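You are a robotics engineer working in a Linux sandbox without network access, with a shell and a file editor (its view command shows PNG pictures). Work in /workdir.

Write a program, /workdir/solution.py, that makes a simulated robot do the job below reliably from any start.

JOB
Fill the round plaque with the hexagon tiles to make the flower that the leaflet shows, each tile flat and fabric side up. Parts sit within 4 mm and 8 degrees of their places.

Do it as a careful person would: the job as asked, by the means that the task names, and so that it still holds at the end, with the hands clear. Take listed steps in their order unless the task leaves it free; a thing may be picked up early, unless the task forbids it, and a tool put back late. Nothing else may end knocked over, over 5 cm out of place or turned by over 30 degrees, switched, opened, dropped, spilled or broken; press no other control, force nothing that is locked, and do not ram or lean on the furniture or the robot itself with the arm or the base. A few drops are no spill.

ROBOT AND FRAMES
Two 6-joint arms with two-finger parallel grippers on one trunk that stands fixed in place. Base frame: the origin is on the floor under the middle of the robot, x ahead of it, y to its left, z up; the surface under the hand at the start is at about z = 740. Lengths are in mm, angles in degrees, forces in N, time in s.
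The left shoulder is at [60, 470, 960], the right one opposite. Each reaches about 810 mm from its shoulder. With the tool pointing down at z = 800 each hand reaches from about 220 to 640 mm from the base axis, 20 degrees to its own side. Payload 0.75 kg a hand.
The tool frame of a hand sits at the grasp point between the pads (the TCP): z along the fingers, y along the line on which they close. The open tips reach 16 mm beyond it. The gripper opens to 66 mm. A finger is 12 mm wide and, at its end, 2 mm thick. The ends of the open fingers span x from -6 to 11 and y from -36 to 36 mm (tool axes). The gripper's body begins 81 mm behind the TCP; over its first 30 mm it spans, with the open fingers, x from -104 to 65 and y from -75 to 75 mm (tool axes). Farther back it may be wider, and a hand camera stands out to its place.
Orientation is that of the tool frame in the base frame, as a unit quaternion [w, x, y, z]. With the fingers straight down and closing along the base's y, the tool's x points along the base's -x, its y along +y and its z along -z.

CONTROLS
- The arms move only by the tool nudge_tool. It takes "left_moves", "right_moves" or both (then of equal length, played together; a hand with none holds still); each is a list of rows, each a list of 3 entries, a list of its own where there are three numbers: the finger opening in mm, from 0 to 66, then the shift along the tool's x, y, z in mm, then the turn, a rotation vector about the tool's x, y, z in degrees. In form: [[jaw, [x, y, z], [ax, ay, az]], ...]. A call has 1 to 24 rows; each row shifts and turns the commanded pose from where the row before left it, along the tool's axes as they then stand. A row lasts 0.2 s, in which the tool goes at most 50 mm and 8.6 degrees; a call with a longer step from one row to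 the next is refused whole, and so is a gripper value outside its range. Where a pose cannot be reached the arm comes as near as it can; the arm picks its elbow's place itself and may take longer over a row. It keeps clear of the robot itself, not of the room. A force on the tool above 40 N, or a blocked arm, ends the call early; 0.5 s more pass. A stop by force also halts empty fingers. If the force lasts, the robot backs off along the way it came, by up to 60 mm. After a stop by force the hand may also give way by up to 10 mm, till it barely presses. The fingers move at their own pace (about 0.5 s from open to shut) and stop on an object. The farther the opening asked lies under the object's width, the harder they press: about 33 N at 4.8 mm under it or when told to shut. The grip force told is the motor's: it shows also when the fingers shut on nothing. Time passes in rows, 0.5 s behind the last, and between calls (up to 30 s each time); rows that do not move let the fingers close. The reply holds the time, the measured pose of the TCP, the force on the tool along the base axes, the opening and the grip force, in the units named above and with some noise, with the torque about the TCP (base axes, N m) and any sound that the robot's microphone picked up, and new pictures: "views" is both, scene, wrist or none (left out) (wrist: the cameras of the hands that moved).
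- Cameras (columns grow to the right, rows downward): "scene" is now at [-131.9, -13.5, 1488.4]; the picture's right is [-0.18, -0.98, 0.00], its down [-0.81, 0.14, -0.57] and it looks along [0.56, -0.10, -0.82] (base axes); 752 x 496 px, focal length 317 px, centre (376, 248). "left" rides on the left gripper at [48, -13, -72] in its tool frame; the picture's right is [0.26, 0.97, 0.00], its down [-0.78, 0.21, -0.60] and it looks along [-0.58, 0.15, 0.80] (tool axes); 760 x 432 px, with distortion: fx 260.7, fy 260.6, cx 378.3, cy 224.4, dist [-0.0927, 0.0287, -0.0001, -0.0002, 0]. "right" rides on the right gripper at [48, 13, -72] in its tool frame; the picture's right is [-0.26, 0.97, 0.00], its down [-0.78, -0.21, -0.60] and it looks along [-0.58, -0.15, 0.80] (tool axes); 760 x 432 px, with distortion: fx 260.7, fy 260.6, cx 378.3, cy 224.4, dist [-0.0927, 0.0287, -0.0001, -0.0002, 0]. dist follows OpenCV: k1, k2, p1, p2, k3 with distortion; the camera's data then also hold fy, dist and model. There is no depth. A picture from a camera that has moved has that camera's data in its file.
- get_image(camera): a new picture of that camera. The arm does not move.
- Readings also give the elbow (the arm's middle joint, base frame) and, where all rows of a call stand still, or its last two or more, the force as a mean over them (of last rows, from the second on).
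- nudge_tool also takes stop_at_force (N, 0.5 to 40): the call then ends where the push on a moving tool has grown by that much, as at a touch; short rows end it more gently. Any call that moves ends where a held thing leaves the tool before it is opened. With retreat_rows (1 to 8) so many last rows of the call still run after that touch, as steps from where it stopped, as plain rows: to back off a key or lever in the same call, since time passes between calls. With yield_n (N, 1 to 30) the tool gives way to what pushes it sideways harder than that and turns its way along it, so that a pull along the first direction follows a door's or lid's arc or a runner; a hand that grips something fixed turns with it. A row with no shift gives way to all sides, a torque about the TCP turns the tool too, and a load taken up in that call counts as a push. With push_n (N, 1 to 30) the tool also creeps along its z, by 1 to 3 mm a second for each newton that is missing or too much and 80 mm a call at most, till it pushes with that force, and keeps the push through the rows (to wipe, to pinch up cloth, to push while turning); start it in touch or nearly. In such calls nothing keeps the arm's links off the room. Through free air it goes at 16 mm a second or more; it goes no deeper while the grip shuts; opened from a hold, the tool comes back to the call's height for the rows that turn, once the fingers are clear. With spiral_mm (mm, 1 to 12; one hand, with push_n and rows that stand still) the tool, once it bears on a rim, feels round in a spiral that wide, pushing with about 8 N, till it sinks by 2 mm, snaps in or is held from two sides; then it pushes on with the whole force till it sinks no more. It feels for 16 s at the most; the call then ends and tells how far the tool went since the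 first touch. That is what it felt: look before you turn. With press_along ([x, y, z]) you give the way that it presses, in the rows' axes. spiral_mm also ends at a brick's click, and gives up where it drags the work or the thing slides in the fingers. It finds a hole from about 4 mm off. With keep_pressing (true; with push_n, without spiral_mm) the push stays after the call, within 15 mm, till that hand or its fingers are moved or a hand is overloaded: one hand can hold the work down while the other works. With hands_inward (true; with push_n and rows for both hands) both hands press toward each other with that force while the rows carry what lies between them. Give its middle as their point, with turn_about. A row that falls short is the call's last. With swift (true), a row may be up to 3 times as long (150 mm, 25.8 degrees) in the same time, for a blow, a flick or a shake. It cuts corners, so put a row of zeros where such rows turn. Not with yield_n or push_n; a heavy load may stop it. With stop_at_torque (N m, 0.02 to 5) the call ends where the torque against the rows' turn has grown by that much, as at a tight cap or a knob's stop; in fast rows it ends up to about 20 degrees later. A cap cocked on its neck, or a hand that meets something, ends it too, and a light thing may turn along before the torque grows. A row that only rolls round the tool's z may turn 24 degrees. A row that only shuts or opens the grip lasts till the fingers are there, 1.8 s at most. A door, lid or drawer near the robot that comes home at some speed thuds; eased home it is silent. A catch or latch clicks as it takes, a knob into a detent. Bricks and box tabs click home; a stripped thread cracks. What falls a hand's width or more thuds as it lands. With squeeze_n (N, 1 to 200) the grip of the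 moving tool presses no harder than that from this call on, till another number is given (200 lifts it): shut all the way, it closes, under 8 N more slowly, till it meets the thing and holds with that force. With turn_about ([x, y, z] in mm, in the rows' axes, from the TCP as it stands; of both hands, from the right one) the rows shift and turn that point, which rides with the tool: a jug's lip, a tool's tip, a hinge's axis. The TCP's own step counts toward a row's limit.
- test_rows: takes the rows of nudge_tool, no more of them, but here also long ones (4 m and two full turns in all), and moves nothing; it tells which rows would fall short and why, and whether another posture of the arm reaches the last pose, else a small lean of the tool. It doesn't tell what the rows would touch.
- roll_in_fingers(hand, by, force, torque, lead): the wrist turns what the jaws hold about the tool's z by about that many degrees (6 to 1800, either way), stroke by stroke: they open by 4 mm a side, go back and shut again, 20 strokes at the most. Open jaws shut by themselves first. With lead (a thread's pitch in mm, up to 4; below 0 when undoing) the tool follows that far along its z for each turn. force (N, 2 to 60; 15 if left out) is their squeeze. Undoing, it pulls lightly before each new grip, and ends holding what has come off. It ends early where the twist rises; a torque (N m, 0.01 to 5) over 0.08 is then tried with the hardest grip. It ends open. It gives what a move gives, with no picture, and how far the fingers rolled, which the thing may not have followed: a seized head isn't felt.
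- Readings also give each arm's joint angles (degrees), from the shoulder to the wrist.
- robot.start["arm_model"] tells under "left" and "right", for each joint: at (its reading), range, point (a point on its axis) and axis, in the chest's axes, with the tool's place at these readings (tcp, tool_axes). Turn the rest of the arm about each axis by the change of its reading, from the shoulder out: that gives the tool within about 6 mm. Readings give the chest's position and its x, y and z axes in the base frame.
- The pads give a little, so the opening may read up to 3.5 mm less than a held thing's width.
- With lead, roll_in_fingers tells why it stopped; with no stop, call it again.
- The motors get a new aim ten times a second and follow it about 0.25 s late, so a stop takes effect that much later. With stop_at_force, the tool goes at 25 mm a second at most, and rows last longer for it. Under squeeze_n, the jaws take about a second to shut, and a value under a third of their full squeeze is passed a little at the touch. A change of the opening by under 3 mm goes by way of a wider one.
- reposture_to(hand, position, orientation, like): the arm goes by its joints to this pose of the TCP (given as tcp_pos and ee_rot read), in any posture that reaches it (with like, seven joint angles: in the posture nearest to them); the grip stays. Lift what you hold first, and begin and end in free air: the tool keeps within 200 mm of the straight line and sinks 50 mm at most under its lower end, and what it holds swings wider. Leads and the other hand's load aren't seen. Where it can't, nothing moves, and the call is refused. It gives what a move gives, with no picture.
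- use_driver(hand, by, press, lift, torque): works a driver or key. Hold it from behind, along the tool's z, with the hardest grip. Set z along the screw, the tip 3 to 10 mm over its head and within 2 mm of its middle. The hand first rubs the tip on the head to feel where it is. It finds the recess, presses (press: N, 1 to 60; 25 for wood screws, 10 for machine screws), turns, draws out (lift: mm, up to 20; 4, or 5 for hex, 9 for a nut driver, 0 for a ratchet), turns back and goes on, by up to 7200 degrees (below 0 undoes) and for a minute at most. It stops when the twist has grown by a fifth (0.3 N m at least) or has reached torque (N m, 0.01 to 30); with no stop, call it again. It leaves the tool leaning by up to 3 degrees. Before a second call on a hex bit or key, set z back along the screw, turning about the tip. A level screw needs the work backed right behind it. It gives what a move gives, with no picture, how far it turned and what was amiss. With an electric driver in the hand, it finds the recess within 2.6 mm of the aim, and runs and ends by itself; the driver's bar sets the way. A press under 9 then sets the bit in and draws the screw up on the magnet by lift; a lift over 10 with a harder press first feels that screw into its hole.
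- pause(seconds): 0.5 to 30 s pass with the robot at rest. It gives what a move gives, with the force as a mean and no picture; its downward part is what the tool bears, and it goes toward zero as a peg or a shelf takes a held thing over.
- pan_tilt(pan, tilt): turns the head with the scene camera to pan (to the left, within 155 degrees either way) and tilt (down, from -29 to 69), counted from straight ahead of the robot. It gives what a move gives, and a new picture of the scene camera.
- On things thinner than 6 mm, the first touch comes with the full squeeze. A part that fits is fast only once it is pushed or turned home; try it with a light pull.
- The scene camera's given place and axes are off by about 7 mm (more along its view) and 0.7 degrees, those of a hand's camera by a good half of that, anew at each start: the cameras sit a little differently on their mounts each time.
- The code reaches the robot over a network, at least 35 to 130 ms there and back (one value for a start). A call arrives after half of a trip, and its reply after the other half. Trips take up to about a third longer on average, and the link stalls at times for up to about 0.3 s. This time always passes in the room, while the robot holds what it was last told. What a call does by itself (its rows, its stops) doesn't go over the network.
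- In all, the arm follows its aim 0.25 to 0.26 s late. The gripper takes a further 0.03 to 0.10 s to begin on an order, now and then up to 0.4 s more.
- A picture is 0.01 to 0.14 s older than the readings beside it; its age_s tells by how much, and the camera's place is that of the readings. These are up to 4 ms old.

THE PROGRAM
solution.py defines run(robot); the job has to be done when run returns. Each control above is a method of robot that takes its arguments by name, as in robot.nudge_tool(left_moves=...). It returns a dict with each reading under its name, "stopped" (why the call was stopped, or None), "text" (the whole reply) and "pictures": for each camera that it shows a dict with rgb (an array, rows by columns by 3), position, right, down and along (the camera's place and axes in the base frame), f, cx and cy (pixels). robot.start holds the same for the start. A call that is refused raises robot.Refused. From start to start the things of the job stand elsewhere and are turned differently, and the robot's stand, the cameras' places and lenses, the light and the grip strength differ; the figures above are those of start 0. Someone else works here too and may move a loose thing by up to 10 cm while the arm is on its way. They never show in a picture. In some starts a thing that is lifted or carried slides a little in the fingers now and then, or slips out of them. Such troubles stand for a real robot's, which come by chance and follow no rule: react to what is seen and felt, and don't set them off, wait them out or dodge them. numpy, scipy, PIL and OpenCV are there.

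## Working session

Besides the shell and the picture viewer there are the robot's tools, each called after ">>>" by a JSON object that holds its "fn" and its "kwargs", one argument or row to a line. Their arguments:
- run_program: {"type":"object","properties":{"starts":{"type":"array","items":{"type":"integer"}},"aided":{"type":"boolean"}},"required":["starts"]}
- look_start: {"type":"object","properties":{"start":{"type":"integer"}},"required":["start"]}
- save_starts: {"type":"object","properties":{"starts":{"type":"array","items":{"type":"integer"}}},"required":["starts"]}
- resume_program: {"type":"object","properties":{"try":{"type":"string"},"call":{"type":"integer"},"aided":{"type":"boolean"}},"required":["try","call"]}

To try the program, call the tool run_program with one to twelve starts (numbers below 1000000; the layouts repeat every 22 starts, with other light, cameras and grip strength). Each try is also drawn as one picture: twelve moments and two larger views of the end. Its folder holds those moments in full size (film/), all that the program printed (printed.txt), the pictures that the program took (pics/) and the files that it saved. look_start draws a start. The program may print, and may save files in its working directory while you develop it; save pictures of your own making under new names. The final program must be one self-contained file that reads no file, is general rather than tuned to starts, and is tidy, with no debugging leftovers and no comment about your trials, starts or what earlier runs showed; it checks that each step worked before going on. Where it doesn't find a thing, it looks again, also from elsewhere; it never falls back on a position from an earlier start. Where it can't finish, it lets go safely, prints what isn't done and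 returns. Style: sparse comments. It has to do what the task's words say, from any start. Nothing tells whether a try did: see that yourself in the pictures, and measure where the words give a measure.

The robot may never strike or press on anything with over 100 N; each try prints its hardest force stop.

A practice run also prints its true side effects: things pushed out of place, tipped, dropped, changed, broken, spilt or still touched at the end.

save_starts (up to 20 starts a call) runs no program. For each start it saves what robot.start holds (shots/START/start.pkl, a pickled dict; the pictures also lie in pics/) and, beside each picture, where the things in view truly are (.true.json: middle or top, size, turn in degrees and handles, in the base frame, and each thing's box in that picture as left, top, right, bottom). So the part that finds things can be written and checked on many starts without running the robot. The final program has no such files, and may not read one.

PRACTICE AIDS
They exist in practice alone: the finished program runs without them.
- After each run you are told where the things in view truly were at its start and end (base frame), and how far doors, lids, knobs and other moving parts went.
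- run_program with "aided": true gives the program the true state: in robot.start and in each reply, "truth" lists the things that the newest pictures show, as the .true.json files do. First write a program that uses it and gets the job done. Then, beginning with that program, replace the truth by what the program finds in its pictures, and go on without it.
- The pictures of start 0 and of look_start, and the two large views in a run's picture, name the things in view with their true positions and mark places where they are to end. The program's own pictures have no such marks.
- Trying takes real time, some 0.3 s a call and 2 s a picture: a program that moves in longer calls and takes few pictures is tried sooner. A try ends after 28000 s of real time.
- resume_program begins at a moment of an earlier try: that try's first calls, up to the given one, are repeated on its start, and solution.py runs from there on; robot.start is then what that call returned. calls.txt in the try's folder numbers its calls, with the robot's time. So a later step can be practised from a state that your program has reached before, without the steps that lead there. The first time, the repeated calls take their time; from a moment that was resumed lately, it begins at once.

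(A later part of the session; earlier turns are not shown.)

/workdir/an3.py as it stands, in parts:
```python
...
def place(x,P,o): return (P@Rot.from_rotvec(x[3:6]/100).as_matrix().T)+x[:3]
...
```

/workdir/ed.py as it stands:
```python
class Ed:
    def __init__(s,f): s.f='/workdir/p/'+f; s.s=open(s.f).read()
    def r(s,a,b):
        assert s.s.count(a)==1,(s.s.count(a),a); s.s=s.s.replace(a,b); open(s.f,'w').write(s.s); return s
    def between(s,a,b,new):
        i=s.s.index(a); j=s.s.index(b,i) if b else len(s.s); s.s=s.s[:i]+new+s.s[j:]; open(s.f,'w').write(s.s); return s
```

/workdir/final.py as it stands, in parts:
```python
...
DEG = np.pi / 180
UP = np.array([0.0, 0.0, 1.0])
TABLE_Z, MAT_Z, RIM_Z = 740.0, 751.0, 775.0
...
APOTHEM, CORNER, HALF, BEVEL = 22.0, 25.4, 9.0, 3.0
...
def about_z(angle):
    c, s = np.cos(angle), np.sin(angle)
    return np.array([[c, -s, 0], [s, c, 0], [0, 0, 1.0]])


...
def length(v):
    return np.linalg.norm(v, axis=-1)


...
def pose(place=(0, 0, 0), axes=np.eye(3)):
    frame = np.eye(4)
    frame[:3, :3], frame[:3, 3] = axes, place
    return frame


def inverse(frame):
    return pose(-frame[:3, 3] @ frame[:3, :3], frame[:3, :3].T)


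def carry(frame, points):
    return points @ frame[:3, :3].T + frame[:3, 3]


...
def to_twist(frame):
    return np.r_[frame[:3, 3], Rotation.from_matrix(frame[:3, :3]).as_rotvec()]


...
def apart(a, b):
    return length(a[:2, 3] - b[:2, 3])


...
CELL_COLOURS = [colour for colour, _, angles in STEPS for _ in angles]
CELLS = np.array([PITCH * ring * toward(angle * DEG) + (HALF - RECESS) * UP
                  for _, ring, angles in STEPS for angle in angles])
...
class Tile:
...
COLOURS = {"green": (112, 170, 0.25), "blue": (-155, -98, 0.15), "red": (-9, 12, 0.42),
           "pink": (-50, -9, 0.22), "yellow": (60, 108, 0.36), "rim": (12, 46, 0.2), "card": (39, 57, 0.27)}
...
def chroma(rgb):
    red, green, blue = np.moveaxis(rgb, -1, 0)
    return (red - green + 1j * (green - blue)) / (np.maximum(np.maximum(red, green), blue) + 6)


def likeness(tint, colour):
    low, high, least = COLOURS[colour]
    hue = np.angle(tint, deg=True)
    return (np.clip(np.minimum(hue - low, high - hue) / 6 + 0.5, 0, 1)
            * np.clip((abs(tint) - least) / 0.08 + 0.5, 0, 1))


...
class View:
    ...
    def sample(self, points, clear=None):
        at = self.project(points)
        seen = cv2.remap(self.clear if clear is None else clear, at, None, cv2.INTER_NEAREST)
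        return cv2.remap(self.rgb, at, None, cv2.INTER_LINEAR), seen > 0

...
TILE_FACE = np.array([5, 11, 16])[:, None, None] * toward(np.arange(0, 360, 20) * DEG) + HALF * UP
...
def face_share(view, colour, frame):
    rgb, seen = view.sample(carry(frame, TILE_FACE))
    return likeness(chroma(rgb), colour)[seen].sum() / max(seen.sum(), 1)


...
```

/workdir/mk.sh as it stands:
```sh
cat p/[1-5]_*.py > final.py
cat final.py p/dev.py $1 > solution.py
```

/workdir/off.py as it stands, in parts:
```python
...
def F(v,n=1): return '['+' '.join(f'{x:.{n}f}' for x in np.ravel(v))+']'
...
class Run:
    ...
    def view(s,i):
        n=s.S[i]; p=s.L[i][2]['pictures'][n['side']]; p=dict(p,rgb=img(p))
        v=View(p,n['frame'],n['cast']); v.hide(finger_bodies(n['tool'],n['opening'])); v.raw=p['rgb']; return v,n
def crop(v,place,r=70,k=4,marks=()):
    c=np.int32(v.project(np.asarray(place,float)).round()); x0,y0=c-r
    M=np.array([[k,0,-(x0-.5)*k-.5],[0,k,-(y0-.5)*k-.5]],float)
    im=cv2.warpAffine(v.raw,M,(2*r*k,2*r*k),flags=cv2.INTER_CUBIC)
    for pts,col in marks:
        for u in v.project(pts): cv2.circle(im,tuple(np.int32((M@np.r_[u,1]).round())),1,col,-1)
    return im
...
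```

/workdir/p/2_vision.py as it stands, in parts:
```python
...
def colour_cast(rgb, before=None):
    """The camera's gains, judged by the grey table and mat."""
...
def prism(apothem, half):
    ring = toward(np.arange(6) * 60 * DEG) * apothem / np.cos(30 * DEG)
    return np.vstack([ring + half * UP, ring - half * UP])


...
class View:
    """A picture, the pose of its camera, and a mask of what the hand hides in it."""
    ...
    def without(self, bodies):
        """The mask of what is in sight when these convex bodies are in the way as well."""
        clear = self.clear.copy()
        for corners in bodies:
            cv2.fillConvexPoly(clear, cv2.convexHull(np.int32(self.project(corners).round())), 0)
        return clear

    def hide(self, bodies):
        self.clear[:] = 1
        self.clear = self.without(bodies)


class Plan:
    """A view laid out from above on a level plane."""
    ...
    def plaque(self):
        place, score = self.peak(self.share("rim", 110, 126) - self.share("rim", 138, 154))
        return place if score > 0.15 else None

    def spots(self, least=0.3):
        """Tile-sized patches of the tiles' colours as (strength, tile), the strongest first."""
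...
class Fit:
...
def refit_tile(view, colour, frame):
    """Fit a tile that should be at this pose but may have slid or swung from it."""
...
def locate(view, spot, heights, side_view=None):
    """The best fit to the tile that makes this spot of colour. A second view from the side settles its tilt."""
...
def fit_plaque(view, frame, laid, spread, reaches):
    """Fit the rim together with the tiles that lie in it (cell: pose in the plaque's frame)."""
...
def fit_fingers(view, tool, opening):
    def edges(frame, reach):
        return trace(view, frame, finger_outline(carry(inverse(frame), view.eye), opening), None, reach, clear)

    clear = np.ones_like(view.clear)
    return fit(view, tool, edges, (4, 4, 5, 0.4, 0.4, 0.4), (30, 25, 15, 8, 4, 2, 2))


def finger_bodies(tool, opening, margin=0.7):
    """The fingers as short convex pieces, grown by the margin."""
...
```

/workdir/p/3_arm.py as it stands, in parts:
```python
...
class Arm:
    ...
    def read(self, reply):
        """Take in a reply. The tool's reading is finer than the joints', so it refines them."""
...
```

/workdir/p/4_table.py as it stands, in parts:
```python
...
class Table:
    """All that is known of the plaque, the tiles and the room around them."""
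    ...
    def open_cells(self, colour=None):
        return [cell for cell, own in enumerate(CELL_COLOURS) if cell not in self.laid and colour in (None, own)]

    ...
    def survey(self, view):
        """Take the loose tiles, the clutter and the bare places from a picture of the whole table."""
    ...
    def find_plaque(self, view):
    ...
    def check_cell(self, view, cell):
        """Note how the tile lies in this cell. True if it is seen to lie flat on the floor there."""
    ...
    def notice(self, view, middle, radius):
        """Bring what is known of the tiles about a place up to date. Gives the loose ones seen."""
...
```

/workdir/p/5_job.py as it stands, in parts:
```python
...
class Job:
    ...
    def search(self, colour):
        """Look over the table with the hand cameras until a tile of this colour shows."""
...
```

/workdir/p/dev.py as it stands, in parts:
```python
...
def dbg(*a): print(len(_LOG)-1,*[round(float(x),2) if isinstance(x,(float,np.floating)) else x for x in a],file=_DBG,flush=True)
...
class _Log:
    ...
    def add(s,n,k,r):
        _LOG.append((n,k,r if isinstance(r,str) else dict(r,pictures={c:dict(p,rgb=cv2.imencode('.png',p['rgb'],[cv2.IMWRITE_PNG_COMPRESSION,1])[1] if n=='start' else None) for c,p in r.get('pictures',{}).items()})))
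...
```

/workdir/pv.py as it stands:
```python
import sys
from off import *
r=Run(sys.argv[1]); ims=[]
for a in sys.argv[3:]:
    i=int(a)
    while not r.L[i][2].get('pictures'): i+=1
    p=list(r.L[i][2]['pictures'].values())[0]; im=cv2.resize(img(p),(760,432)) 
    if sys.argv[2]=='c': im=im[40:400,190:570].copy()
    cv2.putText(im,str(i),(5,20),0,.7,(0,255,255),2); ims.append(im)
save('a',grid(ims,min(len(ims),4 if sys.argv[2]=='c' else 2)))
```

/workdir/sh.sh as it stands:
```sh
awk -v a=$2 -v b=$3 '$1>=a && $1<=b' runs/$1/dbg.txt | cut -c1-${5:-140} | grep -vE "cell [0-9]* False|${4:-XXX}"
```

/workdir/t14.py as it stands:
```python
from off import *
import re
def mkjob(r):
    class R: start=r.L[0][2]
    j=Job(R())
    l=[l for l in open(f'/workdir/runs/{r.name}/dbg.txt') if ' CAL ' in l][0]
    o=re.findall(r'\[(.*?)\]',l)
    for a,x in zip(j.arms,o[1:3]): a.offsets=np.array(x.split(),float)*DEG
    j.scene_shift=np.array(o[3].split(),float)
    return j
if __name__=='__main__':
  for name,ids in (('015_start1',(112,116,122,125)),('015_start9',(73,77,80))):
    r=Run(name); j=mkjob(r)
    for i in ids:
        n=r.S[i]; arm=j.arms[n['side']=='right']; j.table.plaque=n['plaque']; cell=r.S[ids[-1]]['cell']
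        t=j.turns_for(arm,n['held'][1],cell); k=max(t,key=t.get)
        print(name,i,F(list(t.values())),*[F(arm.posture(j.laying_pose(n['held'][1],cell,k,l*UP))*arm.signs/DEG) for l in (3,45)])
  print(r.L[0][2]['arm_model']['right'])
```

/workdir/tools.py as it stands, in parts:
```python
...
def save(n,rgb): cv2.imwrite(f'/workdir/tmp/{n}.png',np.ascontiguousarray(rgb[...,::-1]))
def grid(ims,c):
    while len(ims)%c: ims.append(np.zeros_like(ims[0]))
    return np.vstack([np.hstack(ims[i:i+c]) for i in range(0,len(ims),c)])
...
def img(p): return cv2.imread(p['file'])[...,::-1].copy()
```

```bash
cd /workdir && python - <<'E'
import glob,re,numpy as np
R=[]
for d in sorted(glob.glob('runs/016_*')+glob.glob('runs/02[1-5]_*')):
    seen=set()
    for l in open(d+'/dbg.txt'):
        if ' LAID ' in l: seen.add(int(l.split()[2]))
        m=re.search(r'^(\d+) +cell (\d+) (\w+) \[(.*?)\] y(\S+) t(\S+) h(\S+) s(\S+) d(\S+)',l)
        if m and int(m[2]) in seen and float(m[7])>=20 and float(m[8])>=.55:
            R.append([int(m[2]),*map(float,m[4].split()),*map(float,m.groups()[4:])])
R=np.array(R)
for lo,hi in ((30,32),(33,34),(35,99)):
  for n,s in (('out',R[:,0]<12),('in',R[:,0]>=12)):
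    q=R[s&(R[:,6]>=lo)&(R[:,6]<=hi)&(R[:,8]>155)]
    if len(q): print(lo,n,len(q),np.sort(q[:,3])[:4],np.sort(q[:,3])[-4:],np.sort(q[:,5])[-3:])
E
```

```text
30 out 183 [-7.2 -6.9 -6.  -5.6] [1.8 1.8 1.9 2.9] [4.5 4.6 4.9]
30 in 69 [-3.3 -3.2 -2.5 -2.4] [2.9 4.  4.  5. ] [4.4 4.9 4.9]
33 out 81 [-4.2 -4.1 -4.  -3.9] [0.5 0.9 0.9 2.9] [3.1 3.9 5.7]
33 in 12 [-1.7 -1.5 -1.  -0.8] [-0.2  0.8  2.3  2.5] [3.1 4.  6.8]
35 out 355 [-4.8 -4.4 -4.3 -4.2] [1.  1.3 1.3 1.8] [4.6 4.7 5.2]
35 in 39 [-2.3 -2.  -1.8 -1.6] [1.1 1.1 1.4 3.2] [3.  3.6 3.9]
```

```bash
cd /workdir && python - <<'E'
from ed import Ed
e=Ed('4_table.py')
e.r('''        vague = max(length(view.eye - free.frame[:3, 3]) / 135, 1) ** 2
''','''        clearly_high = free.hits > 34 and seat[2, 3] > 0
        vague = 1 if clearly_high else max(length(view.eye - free.frame[:3, 3]) / 135, 1) ** 2
''')
e=Ed('5_job.py')
e.between('''    for cell, colour in enumerate(CELL_COLOURS):
        if cell not in job''',None,'''    if job.table.open_cells():
        print("Not done. Tiles not laid:", ", ".join(CELL_COLOURS[cell] for cell in job.table.open_cells()))
    for cell, seat in job.table.laid.items():
        if apart(seat, pose(CELLS[cell])) > 4:
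            print(f"Not done. A {CELL_COLOURS[cell]} tile seems to lie over 4 mm from its place.")
''')
E
sh mk.sh; awk 'length>120{print FILENAME":"FNR}' p/[1-5]*.py; OMP_NUM_THREADS=1 python ksim.py 0 "[1]" "[0,2]"
```

```text
1 0 ok 19 picks 22 pull 20 10s   
1 2 ok 19 picks 21 pull 20 6s   
```

>>> {"fn": "run_program", "kwargs": {
  "starts": [112,113,120,121,122,123]
}}

```text
start 112: the program ran to its end; ended at 980 s after 632 calls; force stops 0; side effects: none; picture: runs/026_start112/film.png
truly, at the start (base frame, mm): hexagon tile middle [574.0, 294.0, 760.0], turned -180.0 degrees; hexagon tile middle [632.0, -140.0, 760.0], turned -71.0 degrees; hexagon tile middle [362.0, 207.0, 749.0], turned 36.0 degrees; hexagon tile middle [745.0, -237.0, 757.0], turned -113.0 degrees; hexagon tile middle [539.0, -331.0, 760.0], turned 32.0 degrees; hexagon tile middle [609.0, -227.0, 760.0], turned -64.0 degrees; hexagon tile middle [492.0, 316.0, 760.0], turned 105.0 degrees; hexagon tile middle [635.0, 463.0, 760.0], turned -51.0 degrees; hexagon tile middle [736.0, 413.0, 760.0], turned 163.0 degrees; hexagon tile middle [360.0, -85.0, 749.0], turned 130.0 degrees; hexagon tile middle [693.0, -356.0, 760.0], turned -20.0 degrees; hexagon tile middle [692.0, 231.0, 760.0], turned -46.0 degrees; hexagon tile middle [532.0, 410.0, 760.0], turned -74.0 degrees; hexagon tile middle [420.0, 423.0, 760.0], turned 88.0 degrees; hexagon tile middle [360.0, 346.0, 749.0], turned 85.0 degrees; hexagon tile middle [445.0, -145.0, 760.0], turned -64.0 degrees
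truly, at the end (base frame, mm): hexagon tile middle [445.0, 108.0, 776.0], turned -150.0 degrees; hexagon tile middle [601.0, 108.0, 776.0], turned -29.0 degrees; hexagon tile middle [601.0, 18.0, 776.0], turned 90.0 degrees; hexagon tile middle [445.0, 19.0, 776.0], turned 30.0 degrees; hexagon tile middle [523.0, -27.0, 776.0], turned 30.0 degrees; hexagon tile middle [523.0, 153.0, 776.0], turned -30.0 degrees; hexagon tile middle [601.0, 63.0, 776.0], turned 91.0 degrees; hexagon tile middle [484.0, 130.0, 776.0], turned -151.0 degrees; hexagon tile middle [562.0, -5.0, 776.0], turned 150.0 degrees; hexagon tile middle [446.0, 63.0, 776.0], turned 90.0 degrees; hexagon tile middle [484.0, -4.0, 776.0], turned 90.0 degrees; hexagon tile middle [563.0, 131.0, 776.0], turned -90.0 degrees; hexagon tile middle [562.0, 84.0, 776.0], turned -88.0 degrees; hexagon tile middle [483.0, 86.0, 776.0], turned 90.0 degrees; hexagon tile middle [523.0, 17.0, 776.0], turned 90.0 degrees; hexagon tile middle [484.0, 41.0, 776.0], turned -90.0 degrees

start 113: the program ran to its end; ended at 1014 s after 623 calls; force stops 0; side effects: none; picture: runs/026_start113/film.png
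truly, at the start (base frame, mm): hexagon tile middle [453.0, 215.0, 760.0], turned -119.0 degrees; hexagon tile middle [610.0, -239.0, 760.0], turned -41.0 degrees; hexagon tile middle [367.0, 223.0, 749.0], turned -8.0 degrees; hexagon tile middle [741.0, -380.0, 759.0], turned 46.0 degrees; hexagon tile middle [371.0, -374.0, 749.0], turned -144.0 degrees; hexagon tile middle [509.0, -446.0, 760.0], turned 77.0 degrees; hexagon tile middle [608.0, 176.0, 760.0], turned 25.0 degrees; hexagon tile middle [758.0, 302.0, 755.0], turned -91.0 degrees; hexagon tile middle [677.0, 384.0, 759.0], turned -71.0 degrees; hexagon tile middle [430.0, -303.0, 760.0], turned -89.0 degrees; hexagon tile middle [455.0, -232.0, 760.0], turned -140.0 degrees; hexagon tile middle [608.0, 319.0, 760.0], turned -176.0 degrees; hexagon tile middle [410.0, 390.0, 757.0], turned -73.0 degrees; hexagon tile middle [409.0, 314.0, 760.0], turned -163.0 degrees; hexagon tile middle [551.0, 392.0, 756.0], turned 158.0 degrees; hexagon tile middle [634.0, -434.0, 760.0], turned -55.0 degrees
truly, at the end (base frame, mm): hexagon tile middle [450.0, -16.0, 776.0], turned -90.0 degrees; hexagon tile middle [606.0, -17.0, 776.0], turned -30.0 degrees; hexagon tile middle [528.0, 29.0, 776.0], turned 30.0 degrees; hexagon tile middle [606.0, -107.0, 776.0], turned 90.0 degrees; hexagon tile middle [450.0, -106.0, 776.0], turned -150.0 degrees; hexagon tile middle [527.0, -151.0, 776.0], turned 90.0 degrees; hexagon tile middle [450.0, -61.0, 776.0], turned 30.0 degrees; hexagon tile middle [567.0, -128.0, 776.0], turned 150.0 degrees; hexagon tile middle [489.0, 6.0, 776.0], turned 150.0 degrees; hexagon tile middle [488.0, -128.0, 776.0], turned -30.0 degrees; hexagon tile middle [606.0, -61.0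, 776.0], turned -150.0 degrees; hexagon tile middle [567.0, 6.0, 776.0], turned -150.0 degrees; hexagon tile middle [488.0, -39.0, 776.0], turned -149.0 degrees; hexagon tile middle [568.0, -38.0, 776.0], turned -150.0 degrees; hexagon tile middle [526.0, -107.0, 776.0], turned 30.0 degrees; hexagon tile middle [488.0, -83.0, 776.0], turned 30.0 degrees
Looking again: stopped in row 8 (left hand): the held thing left the tool.

start 120: the program ran to its end; ended at 819 s after 545 calls; force stops 0; side effects: none; picture: runs/026_start120/film.png
truly, at the start (base frame, mm): hexagon tile middle [722.0, 270.0, 760.0], turned 58.0 degrees; hexagon tile middle [500.0, -298.0, 760.0], turned 73.0 degrees; hexagon tile middle [643.0, 258.0, 760.0], turned 107.0 degrees; hexagon tile middle [699.0, -166.0, 760.0], turned 93.0 degrees; hexagon tile middle [351.0, -64.0, 749.0], turned -32.0 degrees; hexagon tile middle [580.0, -400.0, 760.0], turned -74.0 degrees; hexagon tile middle [701.0, 411.0, 760.0], turned 60.0 degrees; hexagon tile middle [361.0, 133.0, 749.0], turned -43.0 degrees; hexagon tile middle [409.0, 241.0, 760.0], turned -149.0 degrees; hexagon tile middle [534.0, -200.0, 760.0], turned -92.0 degrees; hexagon tile middle [628.0, -218.0, 760.0], turned -23.0 degrees; hexagon tile middle [555.0, 275.0, 760.0], turned -108.0 degrees; hexagon tile middle [489.0, 351.0, 760.0], turned -22.0 degrees; hexagon tile middle [356.0, 368.0, 749.0], turned 169.0 degrees; hexagon tile middle [596.0, 448.0, 755.0], turned -35.0 degrees; hexagon tile middle [706.0, -358.0, 760.0], turned 110.0 degrees
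truly, at the end (base frame, mm): hexagon tile middle [601.0, 29.0, 776.0], turned 30.0 degrees; hexagon tile middle [522.0, -106.0, 776.0], turned 90.0 degrees; hexagon tile middle [444.0, -61.0, 776.0], turned 90.0 degrees; hexagon tile middle [523.0, 74.0, 776.0], turned 150.0 degrees; hexagon tile middle [600.0, -62.0, 776.0], turned -30.0 degrees; hexagon tile middle [445.0, 29.0, 776.0], turned 30.0 degrees; hexagon tile middle [483.0, -83.0, 776.0], turned 31.0 degrees; hexagon tile middle [562.0, 51.0, 776.0], turned -30.0 degrees; hexagon tile middle [484.0, 51.0, 776.0], turned 150.0 degrees; hexagon tile middle [561.0, -84.0, 776.0], turned -90.0 degrees; hexagon tile middle [600.0, -17.0, 776.0], turned -31.0 degrees; hexagon tile middle [445.0, -16.0, 776.0], turned -90.0 degrees; hexagon tile middle [483.0, 7.0, 776.0], turned -30.0 degrees; hexagon tile middle [521.0, -61.0, 776.0], turned 151.0 degrees; hexagon tile middle [562.0, 8.0, 776.0], turned -150.0 degrees; hexagon tile middle [561.0, -38.0, 776.0], turned 150.0 degrees

start 121: the program ran to its end; ended at 969 s after 548 calls; force stops 0; side effects: none; picture: runs/026_start121/film.png
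truly, at the start (base frame, mm): hexagon tile middle [592.0, 405.0, 749.0], turned 161.0 degrees; hexagon tile middle [369.0, -302.0, 749.0], turned 105.0 degrees; hexagon tile middle [357.0, 94.0, 749.0], turned 127.0 degrees; hexagon tile middle [528.0, -263.0, 760.0], turned -108.0 degrees; hexagon tile middle [707.0, -419.0, 760.0], turned -85.0 degrees; hexagon tile middle [511.0, -476.0, 760.0], turned 92.0 degrees; hexagon tile middle [665.0, 142.0, 760.0], turned 152.0 degrees; hexagon tile middle [542.0, 224.0, 760.0], turned 14.0 degrees; hexagon tile middle [456.0, 221.0, 760.0], turned -72.0 degrees; hexagon tile middle [613.0, -285.0, 760.0], turned 162.0 degrees; hexagon tile middle [625.0, -442.0, 760.0], turned -55.0 degrees; hexagon tile middle [352.0, 215.0, 749.0], turned -178.0 degrees; hexagon tile middle [726.0, 325.0, 760.0], turned -14.0 degrees; hexagon tile middle [478.0, 327.0, 760.0], turned 121.0 degrees; hexagon tile middle [704.0, 241.0, 760.0], turned -79.0 degrees; hexagon tile middle [704.0, -338.0, 760.0], turned -69.0 degrees
truly, at the end (base frame, mm): hexagon tile middle [446.0, -16.0, 776.0], turned 92.0 degrees; hexagon tile middle [523.0, -150.0, 776.0], turned 90.0 degrees; hexagon tile middle [445.0, -106.0, 776.0], turned 150.0 degrees; hexagon tile middle [523.0, 29.0, 776.0], turned -150.0 degrees; hexagon tile middle [600.0, -16.0, 776.0], turned 29.0 degrees; hexagon tile middle [601.0, -106.0, 776.0], turned -150.0 degrees; hexagon tile middle [526.0, 230.0, 760.0], turned 133.0 degrees; hexagon tile middle [445.0, -60.0, 776.0], turned 30.0 degrees; hexagon tile middle [562.0, 6.0, 776.0], turned -30.0 degrees; hexagon tile middle [601.0, -61.0, 776.0], turned 150.0 degrees; hexagon tile middle [485.0, -128.0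, 776.0], turned 90.0 degrees; hexagon tile middle [485.0, 5.0, 776.0], turned -149.0 degrees; hexagon tile middle [726.0, 325.0, 760.0], turned -14.0 degrees; hexagon tile middle [478.0, 327.0, 760.0], turned 121.0 degrees; hexagon tile middle [704.0, 241.0, 760.0], turned -79.0 degrees; hexagon tile middle [704.0, -338.0, 760.0], turned -69.0 degrees
Looking again: the blue tile is not where it was.
Looking again: a blue tile does not sit flat in its place.
Looking again: the blue tile is not where it was.
Looking again: the blue tile is not where it was.
Looking again: the tile sits askew in the fingers.
Looking again: the blue tile is not where it was.
Looking again: the blue tile is not where it was.
Looking again: the blue tile is not where it was.
Looking again: the blue tile is not where it was.
Looking again: the blue tile is not where it was.
Looking again: the blue tile is not where it was.
Giving up: too many setbacks in a row.
Not done. Tiles not laid: blue, red, red, red, pink, pink, pink, yellow

start 122: the program ran to its end; ended at 874 s after 581 calls; force stops 0; side effects: none; picture: runs/026_start122/film.png
truly, at the start (base frame, mm): hexagon tile middle [717.0, 306.0, 760.0], turned 165.0 degrees; hexagon tile middle [567.0, -226.0, 760.0], turned 151.0 degrees; hexagon tile middle [693.0, 176.0, 760.0], turned 104.0 degrees; hexagon tile middle [721.0, -430.0, 760.0], turned 112.0 degrees; hexagon tile middle [450.0, -325.0, 760.0], turned -74.0 degrees; hexagon tile middle [652.0, -360.0, 760.0], turned -86.0 degrees; hexagon tile middle [618.0, 312.0, 760.0], turned 28.0 degrees; hexagon tile middle [429.0, 225.0, 760.0], turned 179.0 degrees; hexagon tile middle [476.0, 407.0, 749.0], turned 132.0 degrees; hexagon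 tile middle [349.0, -277.0, 749.0], turned -6.0 degrees; hexagon tile middle [436.0, -430.0, 760.0], turned -145.0 degrees; hexagon tile middle [506.0, 125.0, 760.0], turned -30.0 degrees; hexagon tile middle [601.0, 221.0, 760.0], turned 36.0 degrees; hexagon tile middle [376.0, 350.0, 749.0], turned -67.0 degrees; hexagon tile middle [368.0, 116.0, 749.0], turned 21.0 degrees; hexagon tile middle [770.0, -327.0, 749.0], turned -78.0 degrees
truly, at the end (base frame, mm): hexagon tile middle [453.0, -13.0, 776.0], turned 150.0 degrees; hexagon tile middle [531.0, 31.0, 776.0], turned 150.0 degrees; hexagon tile middle [453.0, -103.0, 776.0], turned 90.0 degrees; hexagon tile middle [609.0, -104.0, 776.0], turned 150.0 degrees; hexagon tile middle [531.0, -149.0, 776.0], turned -150.0 degrees; hexagon tile middle [609.0, -14.0, 776.0], turned 30.0 degrees; hexagon tile middle [570.0, 9.0, 776.0], turned 30.0 degrees; hexagon tile middle [492.0, 9.0, 776.0], turned -150.0 degrees; hexagon tile middle [453.0, -57.0, 776.0], turned 30.0 degrees; hexagon tile middle [609.0, -59.0, 776.0], turned -30.0 degrees; hexagon tile middle [492.0, -126.0, 776.0], turned 30.0 degrees; hexagon tile middle [570.0, -126.0, 776.0], turned -89.0 degrees; hexagon tile middle [571.0, -36.0, 776.0], turned 30.0 degrees; hexagon tile middle [491.0, -35.0, 776.0], turned -90.0 degrees; hexagon tile middle [531.0, -103.0, 776.0], turned 30.0 degrees; hexagon tile middle [492.0, -81.0, 776.0], turned -32.0 degrees

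start 123: the program ran to its end; ended at 1184 s after 732 calls; force stops 0; side effects: none; picture: runs/026_start123/film.png
truly, at the start (base frame, mm): hexagon tile middle [742.0, 285.0, 759.0], turned -128.0 degrees; hexagon tile middle [463.0, -469.0, 760.0], turned -155.0 degrees; hexagon tile middle [369.0, 15.0, 749.0], turned 157.0 degrees; hexagon tile middle [543.0, -372.0, 760.0], turned 42.0 degrees; hexagon tile middle [454.0, -296.0, 760.0], turned -138.0 degrees; hexagon tile middle [364.0, -291.0, 749.0], turned 174.0 degrees; hexagon tile middle [667.0, 396.0, 755.0], turned 164.0 degrees; hexagon tile middle [468.0, 291.0, 760.0], turned 114.0 degrees; hexagon tile middle [359.0, 262.0, 749.0], turned 135.0 degrees; hexagon tile middle [647.0, -307.0, 760.0], turned 139.0 degrees; hexagon tile middle [661.0, -499.0, 755.0], turned 158.0 degrees; hexagon tile middle [653.0, 119.0, 760.0], turned -173.0 degrees; hexagon tile middle [582.0, 359.0, 760.0], turned -55.0 degrees; hexagon tile middle [455.0, 184.0, 760.0], turned 6.0 degrees; hexagon tile middle [361.0, 166.0, 749.0], turned -142.0 degrees; hexagon tile middle [530.0, -232.0, 760.0], turned -166.0 degrees
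truly, at the end (base frame, mm): hexagon tile middle [460.0, -99.0, 776.0], turned 150.0 degrees; hexagon tile middle [538.0, -143.0, 776.0], turned -30.0 degrees; hexagon tile middle [538.0, 36.0, 776.0], turned -150.0 degrees; hexagon tile middle [616.0, -9.0, 776.0], turned 150.0 degrees; hexagon tile middle [616.0, -99.0, 776.0], turned -150.0 degrees; hexagon tile middle [460.0, -9.0, 776.0], turned 150.0 degrees; hexagon tile middle [460.0, -54.0, 776.0], turned 90.0 degrees; hexagon tile middle [577.0, 14.0, 776.0], turned 150.0 degrees; hexagon tile middle [499.0, 13.0, 776.0], turned 150.0 degrees; hexagon tile middle [616.0, -54.0, 776.0], turned 151.0 degrees; hexagon tile middle [499.0, -122.0, 776.0], turned 30.0 degrees; hexagon tile middle [577.0, -121.0, 776.0], turned 90.0 degrees; hexagon tile middle [498.0, -31.0, 776.0], turned -90.0 degrees; hexagon tile middle [539.0, -99.0, 776.0], turned -30.0 degrees; hexagon tile middle [578.0, -30.0, 776.0], turned -90.0 degrees; hexagon tile middle [578.0, -76.0, 776.0], turned 151.0 degrees
Looking again: the tile has turned in the fingers.
```

```bash
cd /workdir && grep -E "SETBACK|locate blue|LOC2 blue" runs/026_start121/dbg.txt | cut -c1-85 | tail -22 | sed 's/  */ /g' | head -14; python pv.py 026_start121 c $(grep SETBACK runs/026_start121/dbg.txt | cut -d' ' -f1 | sed -n '1p;2p;5p;7p')
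```

```text
397 SETBACK pick the blue tile is not where it was 12 0.24
413 locate blue [669.9 135.7 758.3] y1.7 t6.4 h42 s0.80
415 LOC2 blue [669.8 135.8 759.7] y1.2 t4.1 h43 s0.85
421 SETBACK check_held the tile sits askew in the fingers 14 0.42
442 locate blue [530.8 225.1 760.1] y-19.4 t24.7 h35 s0.68
444 LOC2 blue [531.1 226.0 760.2] y-18.0 t0.0 h41 s0.43
444 SETBACK follow the blue tile is not where it was 16 0.31
461 locate blue [531.3 225.1 758.9] y-20.2 t35.2 h35 s0.68
463 LOC2 blue [531.1 226.0 760.0] y-18.0 t0.1 h41 s0.43
463 SETBACK follow the blue tile is not where it was 8 0.15
480 locate blue [532.2 225.7 758.2] y-20.4 t41.0 h35 s0.67
482 LOC2 blue [531.1 226.0 760.1] y-18.0 t0.1 h41 s0.42
482 SETBACK follow the blue tile is not where it was 12 0.23
499 locate blue [532.1 225.5 758.1] y-20.6 t21.4 h33 s0.63
```

View /workdir/tmp/a.png

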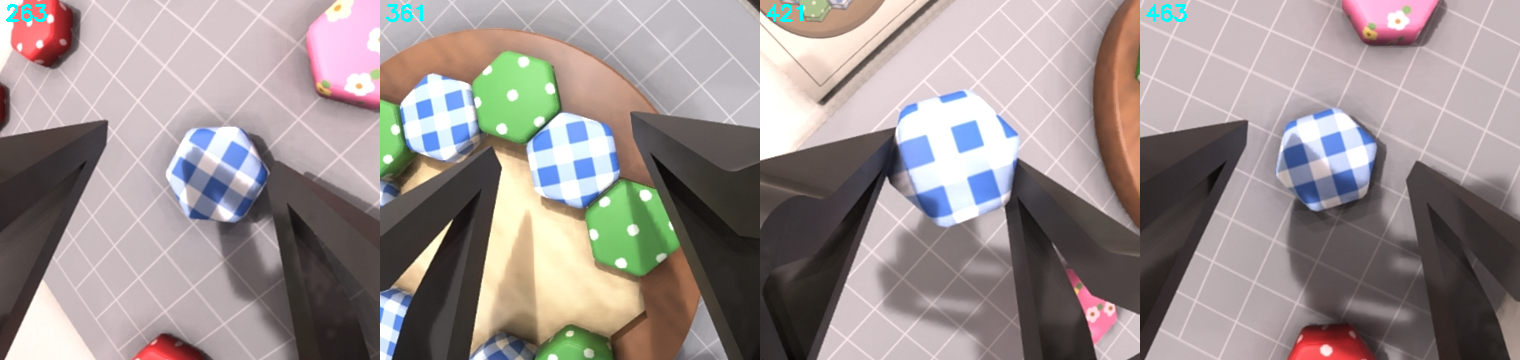

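```bash
cd /workdir && cat > t24.py <<'E'
from off import *
r=Run('026_start121'); ims=[]
for i,f in ((361,None),(421,None),(461,pose((531.1,226,760),about_z(-18*DEG))),(463,pose((531.1,226,760),about_z(-18*DEG)))):
    v,n=r.view(i)
    if f is None: f=n['tool']@n['held'][1] if n['held'] else n['plaque']@pose(CELLS[n['cell']])
    rgb,seen=v.sample(carry(f,TILE_FACE)); rgb=rgb[seen]; o=np.argsort(rgb[:,0]); 
    print(i,F(n['cast'],3),round(face_share(v,'blue',f),2),*[F(rgb[k]*n['cast'],0)+f'{np.angle(chroma(rgb[k]),deg=True):.0f},{abs(chroma(rgb[k])):.2f}' for k in o[[5,20,30,48]]])
    a=crop(v,f[:3,3],80,2); v.raw=np.uint8(np.repeat(255*likeness(chroma(v.rgb),'blue')[...,None],3,-1)); ims+=[a,crop(v,f[:3,3],80,2)]
save('a',cv2.resize(grid(ims,4),None,fx=.7,fy=.7))
E
python t24.py
```

```text
361 [1.014 0.984 1.005] 0.31 [105 153 248]-120,0.42 [217 240 255]-162,0.12 [227 246 255]-171,0.10 [255 255 255]144,0.04
421 [1.051 0.971 0.978] 0.33 [116 157 247]-120,0.40 [230 240 255]-154,0.12 [253 255 255]176,0.08 [255 255 255]174,0.08
461 [1.048 0.972 0.982] 0.32 [117 161 253]-120,0.40 [233 243 255]-160,0.11 [247 253 255]180,0.09 [255 255 255]173,0.07
463 [1.045 0.971 0.985] 0.59 [56 81 141]-116,0.45 [121 157 235]-120,0.37 [202 190 199]-110,0.03 [251 253 255]174,0.08
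```

View /workdir/tmp/a.png

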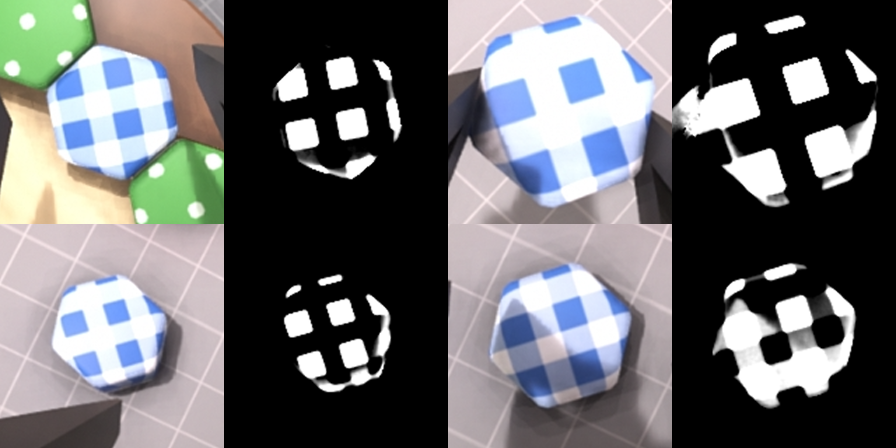

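```bash
cd /workdir && python - <<'E'
from ed import Ed
e=Ed('2_vision.py')
e.r('''    return found if face_share(view, colour, found.frame) > 0.35 else Fit(found.frame, 0, 0)''','''    return found if face_share(view, colour, found.frame) > 0.35 * SOLID.get(colour, 1) else Fit(found.frame, 0, 0)''')
e.r('''TILE_COLOURS = [step''','''SOLID = {"blue": 0.45}  # in bright light only the dark squares of the check keep their colour
TILE_COLOURS = [step''')
e.r("                if strength < least:","                if strength < least * SOLID.get(colour, 1):")
e.r("def spots(self, least=0.3):","def spots(self, least):")
Ed('4_table.py').r("seat[:3, 3] + HALF * UP, 7)","seat[:3, 3] + HALF * UP, 13)")
E
cat > stress.py <<'E'
from off import *
import glob,sys,collections
def level(r,side):
    i=min(k for k,n in r.S.items() if n['side']==side); a=img(r.L[i][2]['pictures'][side])[::4,::4].reshape(-1,3)/r.S[i]['cast']
    g=a[(abs(chroma(a))<.08)&(a.min(1)>60)].mean(1); return np.percentile(g,60)
def cases(r):
    ks=sorted(r.S)
    for k,i in enumerate(ks[:-3]):
        n=r.S[i]; by=n['by']
        if by[-1]=='hover' and by[-2]=='pick' and r.S[ks[k+3]]['held']:
            m=r.S[ks[k+2]]; yield 'pick',i,ks[k+1],Tile(*min(m['loose'],key=lambda t:apart(t[1],m['tool'])))
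        if by[-1]=='check_held' and r.S[ks[k+1]]['held'] and (by[-2]=='pick' or k%3==0): yield 'held',i,by[-2],Tile(*r.S[ks[k+1]]['held'])
        if by[-1]=='confirm' and by[-2]=='lay' and n['cell'] in r.S[ks[k+1]]['laid']: yield 'cell',i,0,Tile(CELL_COLOURS[n['cell']],None)
def view(r,i,g):
    n=r.S[i]; p=r.L[i][2]['pictures'][n['side']]; rgb=np.uint8(np.clip(img(p)*g[n['side']],0,255))
    v=View(dict(p,rgb=rgb),n['frame'],colour_cast(rgb,np.float32(n['cast']*g[n['side']]/g[n['side']].mean()))); v.hide(finger_bodies(n['tool'],n['opening'],2 if n['held'] else .7)); v.raw=rgb; return v,n
def test(r,c,g):
    kind,i,j,t=c; v,n=view(r,i,g); tb=Table(); tb.plaque=n['plaque']; tb.laid=dict(n['laid']); tb.loose=[Tile(*x) for x in n['loose']]
    try:
        if kind=='pick':
            s=[o for o in tb.notice(v,t.frame[:3,3],40) if o.colour==t.colour]
            if not s: return 'notice'
            f=locate(view(r,j,g)[0],s[0],[s[0].frame[2,3]],v)
            if f.share<.5 or f.hits<12: return 'loc2'
            if length(f.frame[:3,3]-t.frame[:3,3])>4: return 'locerr'
        elif kind=='held':
            f=refit_tile(v,t.colour,n['tool']@t.frame)
            if f.share<.5: return 'held'
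            d=to_twist(inverse(n['tool']@t.frame)@f.frame)
            if length(d[:2])>1.5 or length(d[3:])>7*DEG: return 'helderr'
            if j!='pick': v.clear=v.without([carry(f.frame,prism(22.3,9))]); tb.find_plaque(v)
        else:
            tb.find_plaque(v)
            if not tb.check_cell(v,n['cell']): return 'cell'
    except Setback: return 'plaque'
if __name__=='__main__':
    if len(sys.argv)<2:
        L=sorted((round(level(r,s)),r.name[4:],s[0],F(list(n['cast'] for n in r.S.values() if n['side']==s)[8],2)) for r in map(Run,[d[5:] for d in glob.glob('runs/01[56]_*')+glob.glob('runs/02[56]_*')]) for s in('left','right'))
        print([l[0] for l in L]); print(L[:3],L[-4:]); sys.exit()
    for name in sys.argv[1].split(','):
        r=Run(name); cs=list(cases(r))
        for a in sys.argv[2:]:
            lv,*cast=map(float,a.split(',')); g={s:lv/level(r,s)*np.array(cast or [1,1,1.]) for s in('left','right')}
            res=collections.Counter((e,c[3].colour) for c in cs for e in [test(r,c,g)] if e)
            print(name,a,len(cs),*[f'{e}-{c}:{k}' for (e,c),k in sorted(res.items())],flush=True)
E
python stress.py
```

```text
[113, 114, 118, 121, 122, 125, 128, 128, 129, 132, 132, 134, 135, 135, 136, 137, 137, 138, 138, 139, 140, 141, 142, 142, 143, 143, 144, 144, 146, 146, 146, 147, 147, 148, 148, 151, 152, 152, 152, 153, 155, 156, 157, 157, 158, 158, 160, 160, 162, 162, 162, 166, 167, 169, 169, 169, 170, 171, 184, 202]
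[(113, 'start14', 'r', '[1.11 0.97 0.92]'), (114, 'start16', 'l', '[1.08 0.98 0.93]'), (118, 'start111', 'l', '[1.13 0.98 0.88]')] [(170, 'start118', 'l', '[1.05 0.99 0.96]'), (171, 'start8', 'r', '[1.11 1.00 0.90]'), (184, 'start121', 'r', '[1.04 0.99 0.96]'), (202, 'start121', 'l', '[1.08 0.98 0.94]')]
```

```bash
cd /workdir && export OMP_NUM_THREADS=1 OPENBLAS_NUM_THREADS=1; (timeout 570 python stress.py 026_start121,025_start118 202 225 215,.9,1,1.1 215,1.06,1,.94 > tmp/s0.txt 2>&1 &); timeout 570 python stress.py 025_start111,016_start14 90 95,1.05,1,.93 200 225 > tmp/s1.txt 2>&1; sleep 20; cat tmp/s[01].txt | cut -c1-250
```

```text
026_start121 202 40
026_start121 225 40 held-blue:1 helderr-blue:1
026_start121 215,.9,1,1.1 40 held-blue:1 helderr-blue:1
026_start121 215,1.06,1,.94 40 held-blue:2
025_start118 202 77 held-blue:1 loc2-pink:1
025_start118 225 77 cell-pink:1 held-blue:1 held-pink:3 notice-pink:4
025_start118 215,.9,1,1.1 77 held-blue:1 helderr-blue:1
025_start118 215,1.06,1,.94 77 cell-pink:1 held-blue:1 held-pink:4 notice-pink:4
025_start111 90 74
025_start111 95,1.05,1,.93 74
025_start111 200 74 notice-pink:2
025_start111 225 74 held-blue:1 held-pink:2 helderr-blue:3 helderr-pink:1 notice-pink:2
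016_start14 90 80
016_start14 95,1.05,1,.93 80
016_start14 200 80 cell-pink:1 notice-pink:1
016_start14 225 80 cell-pink:1 held-blue:1 held-pink:2 loc2-pink:1 notice-pink:3
```

```bash
cd /workdir && export OMP_NUM_THREADS=1 OPENBLAS_NUM_THREADS=1; cat > t25.py <<'E'
from stress import *
rs=[Run(n) for n in sys.argv[1].split(',')]
for spec in ((-50,-9,.22),(-75,-9,.22),(-75,-9,.17),(-75,-9,.13)):
    COLOURS['pink']=spec; out=[]
    for a in ('90','150','200','225','215,1.06,1,.94'):
        lv,*cast=map(float,a.split(',')); res=collections.Counter()
        for r in rs:
            g={s:lv/level(r,s)*np.array(cast or [1,1,1.]) for s in('left','right')}
            res.update(e for c in cases(r) if c[3].colour=='pink' for e in [test(r,c,g)] if e)
        out.append(a[:4]+':'+','.join(f'{e}{k}' for e,k in res.items()))
    print(spec,*out,flush=True)
E
(python t25.py 025_start118,015_start8 > tmp/s0.txt 2>&1 &); python t25.py 025_start111,016_start14 > tmp/s1.txt; sleep 15; cat tmp/s[01].txt
```

```text
(-50, -9, 0.22) 90: 150: 200:notice3 225:notice7,held5,cell4,loc21 215,:notice8,held6,cell4
(-75, -9, 0.22) 90: 150: 200:loc21 225:loc21,notice5,cell1,held1 215,:notice4,cell1,held1
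(-75, -9, 0.17) 90: 150: 200:locerr1 225:loc22,notice2 215,:notice3
(-75, -9, 0.13) 90: 150: 200: 225:notice2,loc21 215,:notice3
(-50, -9, 0.22) 90: 150: 200:notice3,cell1 225:notice5,held4,helderr1,loc21,cell1 215,:notice5,held3,loc22,cell1,helderr1
(-75, -9, 0.22) 90: 150: 200: 225:notice3,cell1,loc21 215,:notice3,cell1
(-75, -9, 0.17) 90: 150: 200: 225:notice2,loc21 215,:notice2,helderr1,cell1,loc21
(-75, -9, 0.13) 90: 150: 200: 225:notice2 215,:notice2,helderr1,cell1,loc21
```

```bash
cd /workdir && export OMP_NUM_THREADS=1 OPENBLAS_NUM_THREADS=1; python - <<'E'
from ed import Ed
Ed('2_vision.py').r('"pink": (-50, -9, 0.22)','"pink": (-75, -9, 0.17)')
E
cat > t26.py <<'E'
from t14 import *
import glob,collections
res=collections.defaultdict(collections.Counter); lv=[]
for d in glob.glob('runs/01[56]_*')+glob.glob('runs/02[56]_*'):
    r=Run(d[5:]); j=mkjob(r); L=open(d+'/dbg.txt').read().split('\n')
    ref=[(c,np.array(x.split(),float)) for c,x in re.findall(r'(\w)\[(.*?)\]',[l for l in L if ' SURVEY ' in l][0]) if c!='c']
    pl=pose(np.array(re.findall(r'\[(.*?)\]',[l for l in L if ' CAL ' in l][0])[0].split(),float))
    k=[i for i,l in enumerate(r.L) if l[0]=='pan_tilt'][1]; p=r.L[k][2]['pictures']['scene']; im=img(p)
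    def mk(rgb): return View(dict(p,rgb=rgb),pose(p['position']+j.scene_shift,np.c_[p['right'],p['down'],p['along']]),colour_cast(rgb))
    l0=np.median(Plan(mk(im),751,5,(560,-50),(120,380)).rgb.mean(-1)); lv.append(int(l0))
    for a in ((l0,1,1,1),(75,1,1,1),(170,1,1,1),(195,1,1,1),(180,1.05,1,.94),(180,.9,1,1.1),(100,1.06,1,.93)):
        j.table.plaque=pl; j.table.survey(mk(np.uint8(np.clip(im*(a[0]/l0*np.array(a[1:])),0,255)))); c=res[a if a[0]!=l0 else 0]
        if apart(j.table.plaque,pl)>1: c['plaque']+=1
        for k,q in ref:
            if not any(t.colour[0]==k and length(t.frame[:2,3]-q)<20 for t in j.table.loose): c['miss '+k]+=1
        for t in j.table.loose:
            if not any(t.colour[0]==k and length(t.frame[:2,3]-q)<20 for k,q in ref): c['false '+t.colour[0]]+=1
print(sorted(lv))
for a,c in res.items(): print(a,dict(c))
E
cat > t27.py <<'E'
from stress import *
res=collections.defaultdict(collections.Counter)
for d in glob.glob('runs/02[56]_*'):
    r=Run(d[5:]); ks=sorted(r.S); pl=r.S[ks[8]]['plaque']
    for a in ((90,1,1,1),(150,1,1,1),(220,1,1,1),(210,1.05,1,.94)):
        g={s:a[0]/level(r,s)*np.array(a[1:]) for s in('left','right')}
        for half in (ks[:4],ks[4:8]):
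            nf=npl=0
            for i in half:
                v,n=view(r,i,g); f=fit_fingers(v,n['tool'],n['opening']); nf+=f.share>.7
                if f.share>.7: v.hide(finger_bodies(f.frame,n['opening']))
                st=[p for p in (Plan(v,RIM_Z,4.).plaque(),pl[:3,3]) if p is not None]
                fo=max((fit_plaque(v,pose(p,about_z(t*DEG)),{},(30,30,20,6,6,8),(25,15,8,4,2,2)) for p in st for t in (0,-15,15,30)),key=lambda f:f.hits); npl+=fo.share>.6 and fo.hits>60
            res[a][f'f{nf}p{npl}']+=1
for a,c in res.items(): print(a,dict(c))
E
(python t26.py > tmp/s0.txt 2>&1 &); python t27.py; sleep 5; cat tmp/s0.txt
```

```text
(90, 1, 1, 1) {'f4p4': 30, 'f4p3': 2}
(150, 1, 1, 1) {'f4p4': 30, 'f4p3': 2}
(220, 1, 1, 1) {'f4p4': 30, 'f4p3': 2}
(210, 1.05, 1, 0.94) {'f4p4': 30, 'f4p3': 2}
[121, 122, 124, 126, 128, 131, 131, 131, 132, 133, 137, 137, 139, 139, 140, 140, 144, 145, 146, 147, 150, 153, 153, 153, 153, 154, 160, 165, 165, 173]
0 {}
(75, 1, 1, 1) {}
(170, 1, 1, 1) {'miss p': 1, 'false p': 1}
(195, 1, 1, 1) {'miss p': 2, 'false p': 2}
(180, 1.05, 1, 0.94) {'miss b': 3, 'miss g': 1, 'miss p': 3, 'false p': 2}
(180, 0.9, 1, 1.1) {'miss b': 3, 'false b': 3, 'miss p': 1, 'false p': 1}
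(100, 1.06, 1, 0.93) {'miss b': 11, 'miss g': 6, 'miss p': 6, 'miss r': 1, 'false r': 1}
```

```bash
cd /workdir && export OMP_NUM_THREADS=1 OPENBLAS_NUM_THREADS=1; python - <<'E'
from ed import Ed
Ed('2_vision.py').between('''    pale = abs(chroma''','''

def prism''','''    usable = (pixels.mean(1) > 75) & (pixels.max(1) < 250)
    for limit in (0.28, 0.14, 0.08) if before is None else (0.1,):
        grey = pixels[usable & (abs(chroma(pixels / cast)) < limit)]
        if len(grey) > 0.1 * len(pixels):
            cast = np.median(grey / grey.mean(1, keepdims=True), axis=0)
    return cast
''')
E
(python t26.py > tmp/s0.txt 2>&1 &); python - <<'E'
from t14 import *
import glob
E=[];H=[]
for d in glob.glob('runs/01[56]_*')+glob.glob('runs/02[56]_*'):
    r=Run(d[5:]); k=[i for i,l in enumerate(r.L) if l[0]=='pan_tilt'][1]; p=r.L[k][2]['pictures']['scene']; im=img(p)
    v=View(dict(p,rgb=im),pose(p['position'],np.c_[p['right'],p['down'],p['along']]),colour_cast(im))
    t=Plan(v,751,5,(560,-50),(120,380)).tint; E.append(abs(np.median(t.real)+1j*np.median(t.imag)))
    for s in ('left','right'):
        i=min(k for k,n in r.S.items() if n['side']==s); im=img(r.L[i][2]['pictures'][s]); g=np.array([1.07,1,.93])
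        H.append([abs(colour_cast(im)-r.S[i]['cast']).max(),abs(colour_cast(np.uint8(np.clip(im*g,0,255)))/g-r.S[i]['cast']).max()])
print(np.sort(E)[-4:].round(3).tolist(),np.sort(H,0)[-3:].round(3).tolist())
E
sleep 45; tail -7 tmp/s0.txt
```

```text
[0.06800000369548798, 0.07000000029802322, 0.07100000232458115, 0.07699999958276749] [[0.009, 0.01], [0.011, 0.013], [0.016, 0.017]]
0 {}
(75, 1, 1, 1) {}
(170, 1, 1, 1) {'miss p': 1, 'false p': 1}
(195, 1, 1, 1) {'false c': 1, 'miss p': 2, 'false p': 2}
(180, 1.05, 1, 0.94) {'false c': 1, 'miss p': 1, 'false p': 1}
(180, 0.9, 1, 1.1) {'miss p': 1, 'false p': 1}
(100, 1.06, 1, 0.93) {}
```

```bash
cd /workdir && sh mk.sh && n=$(grep -m1 SETBACK runs/026_start123/dbg.txt | cut -d' ' -f1); sh sh.sh 026_start123 $((n-8)) $n "cell|locate" 125 | grep -E "held|off|LAY"
```

```text
402   held [0.4 -0.1 0.8 -0.8 4.4 -0.8] h21 s0.63 42.8
402 LAY left 9 blue
404   held [0.6 0.1 0.4 0.3 -7.9 1.4] h28 s0.86 42.8
404   plaque [536.9 -60.6 775.0] y-0.3 t0.0 h99 s0.84 off [-2.2 -1.1 38.7] y1.7 t12.0
```

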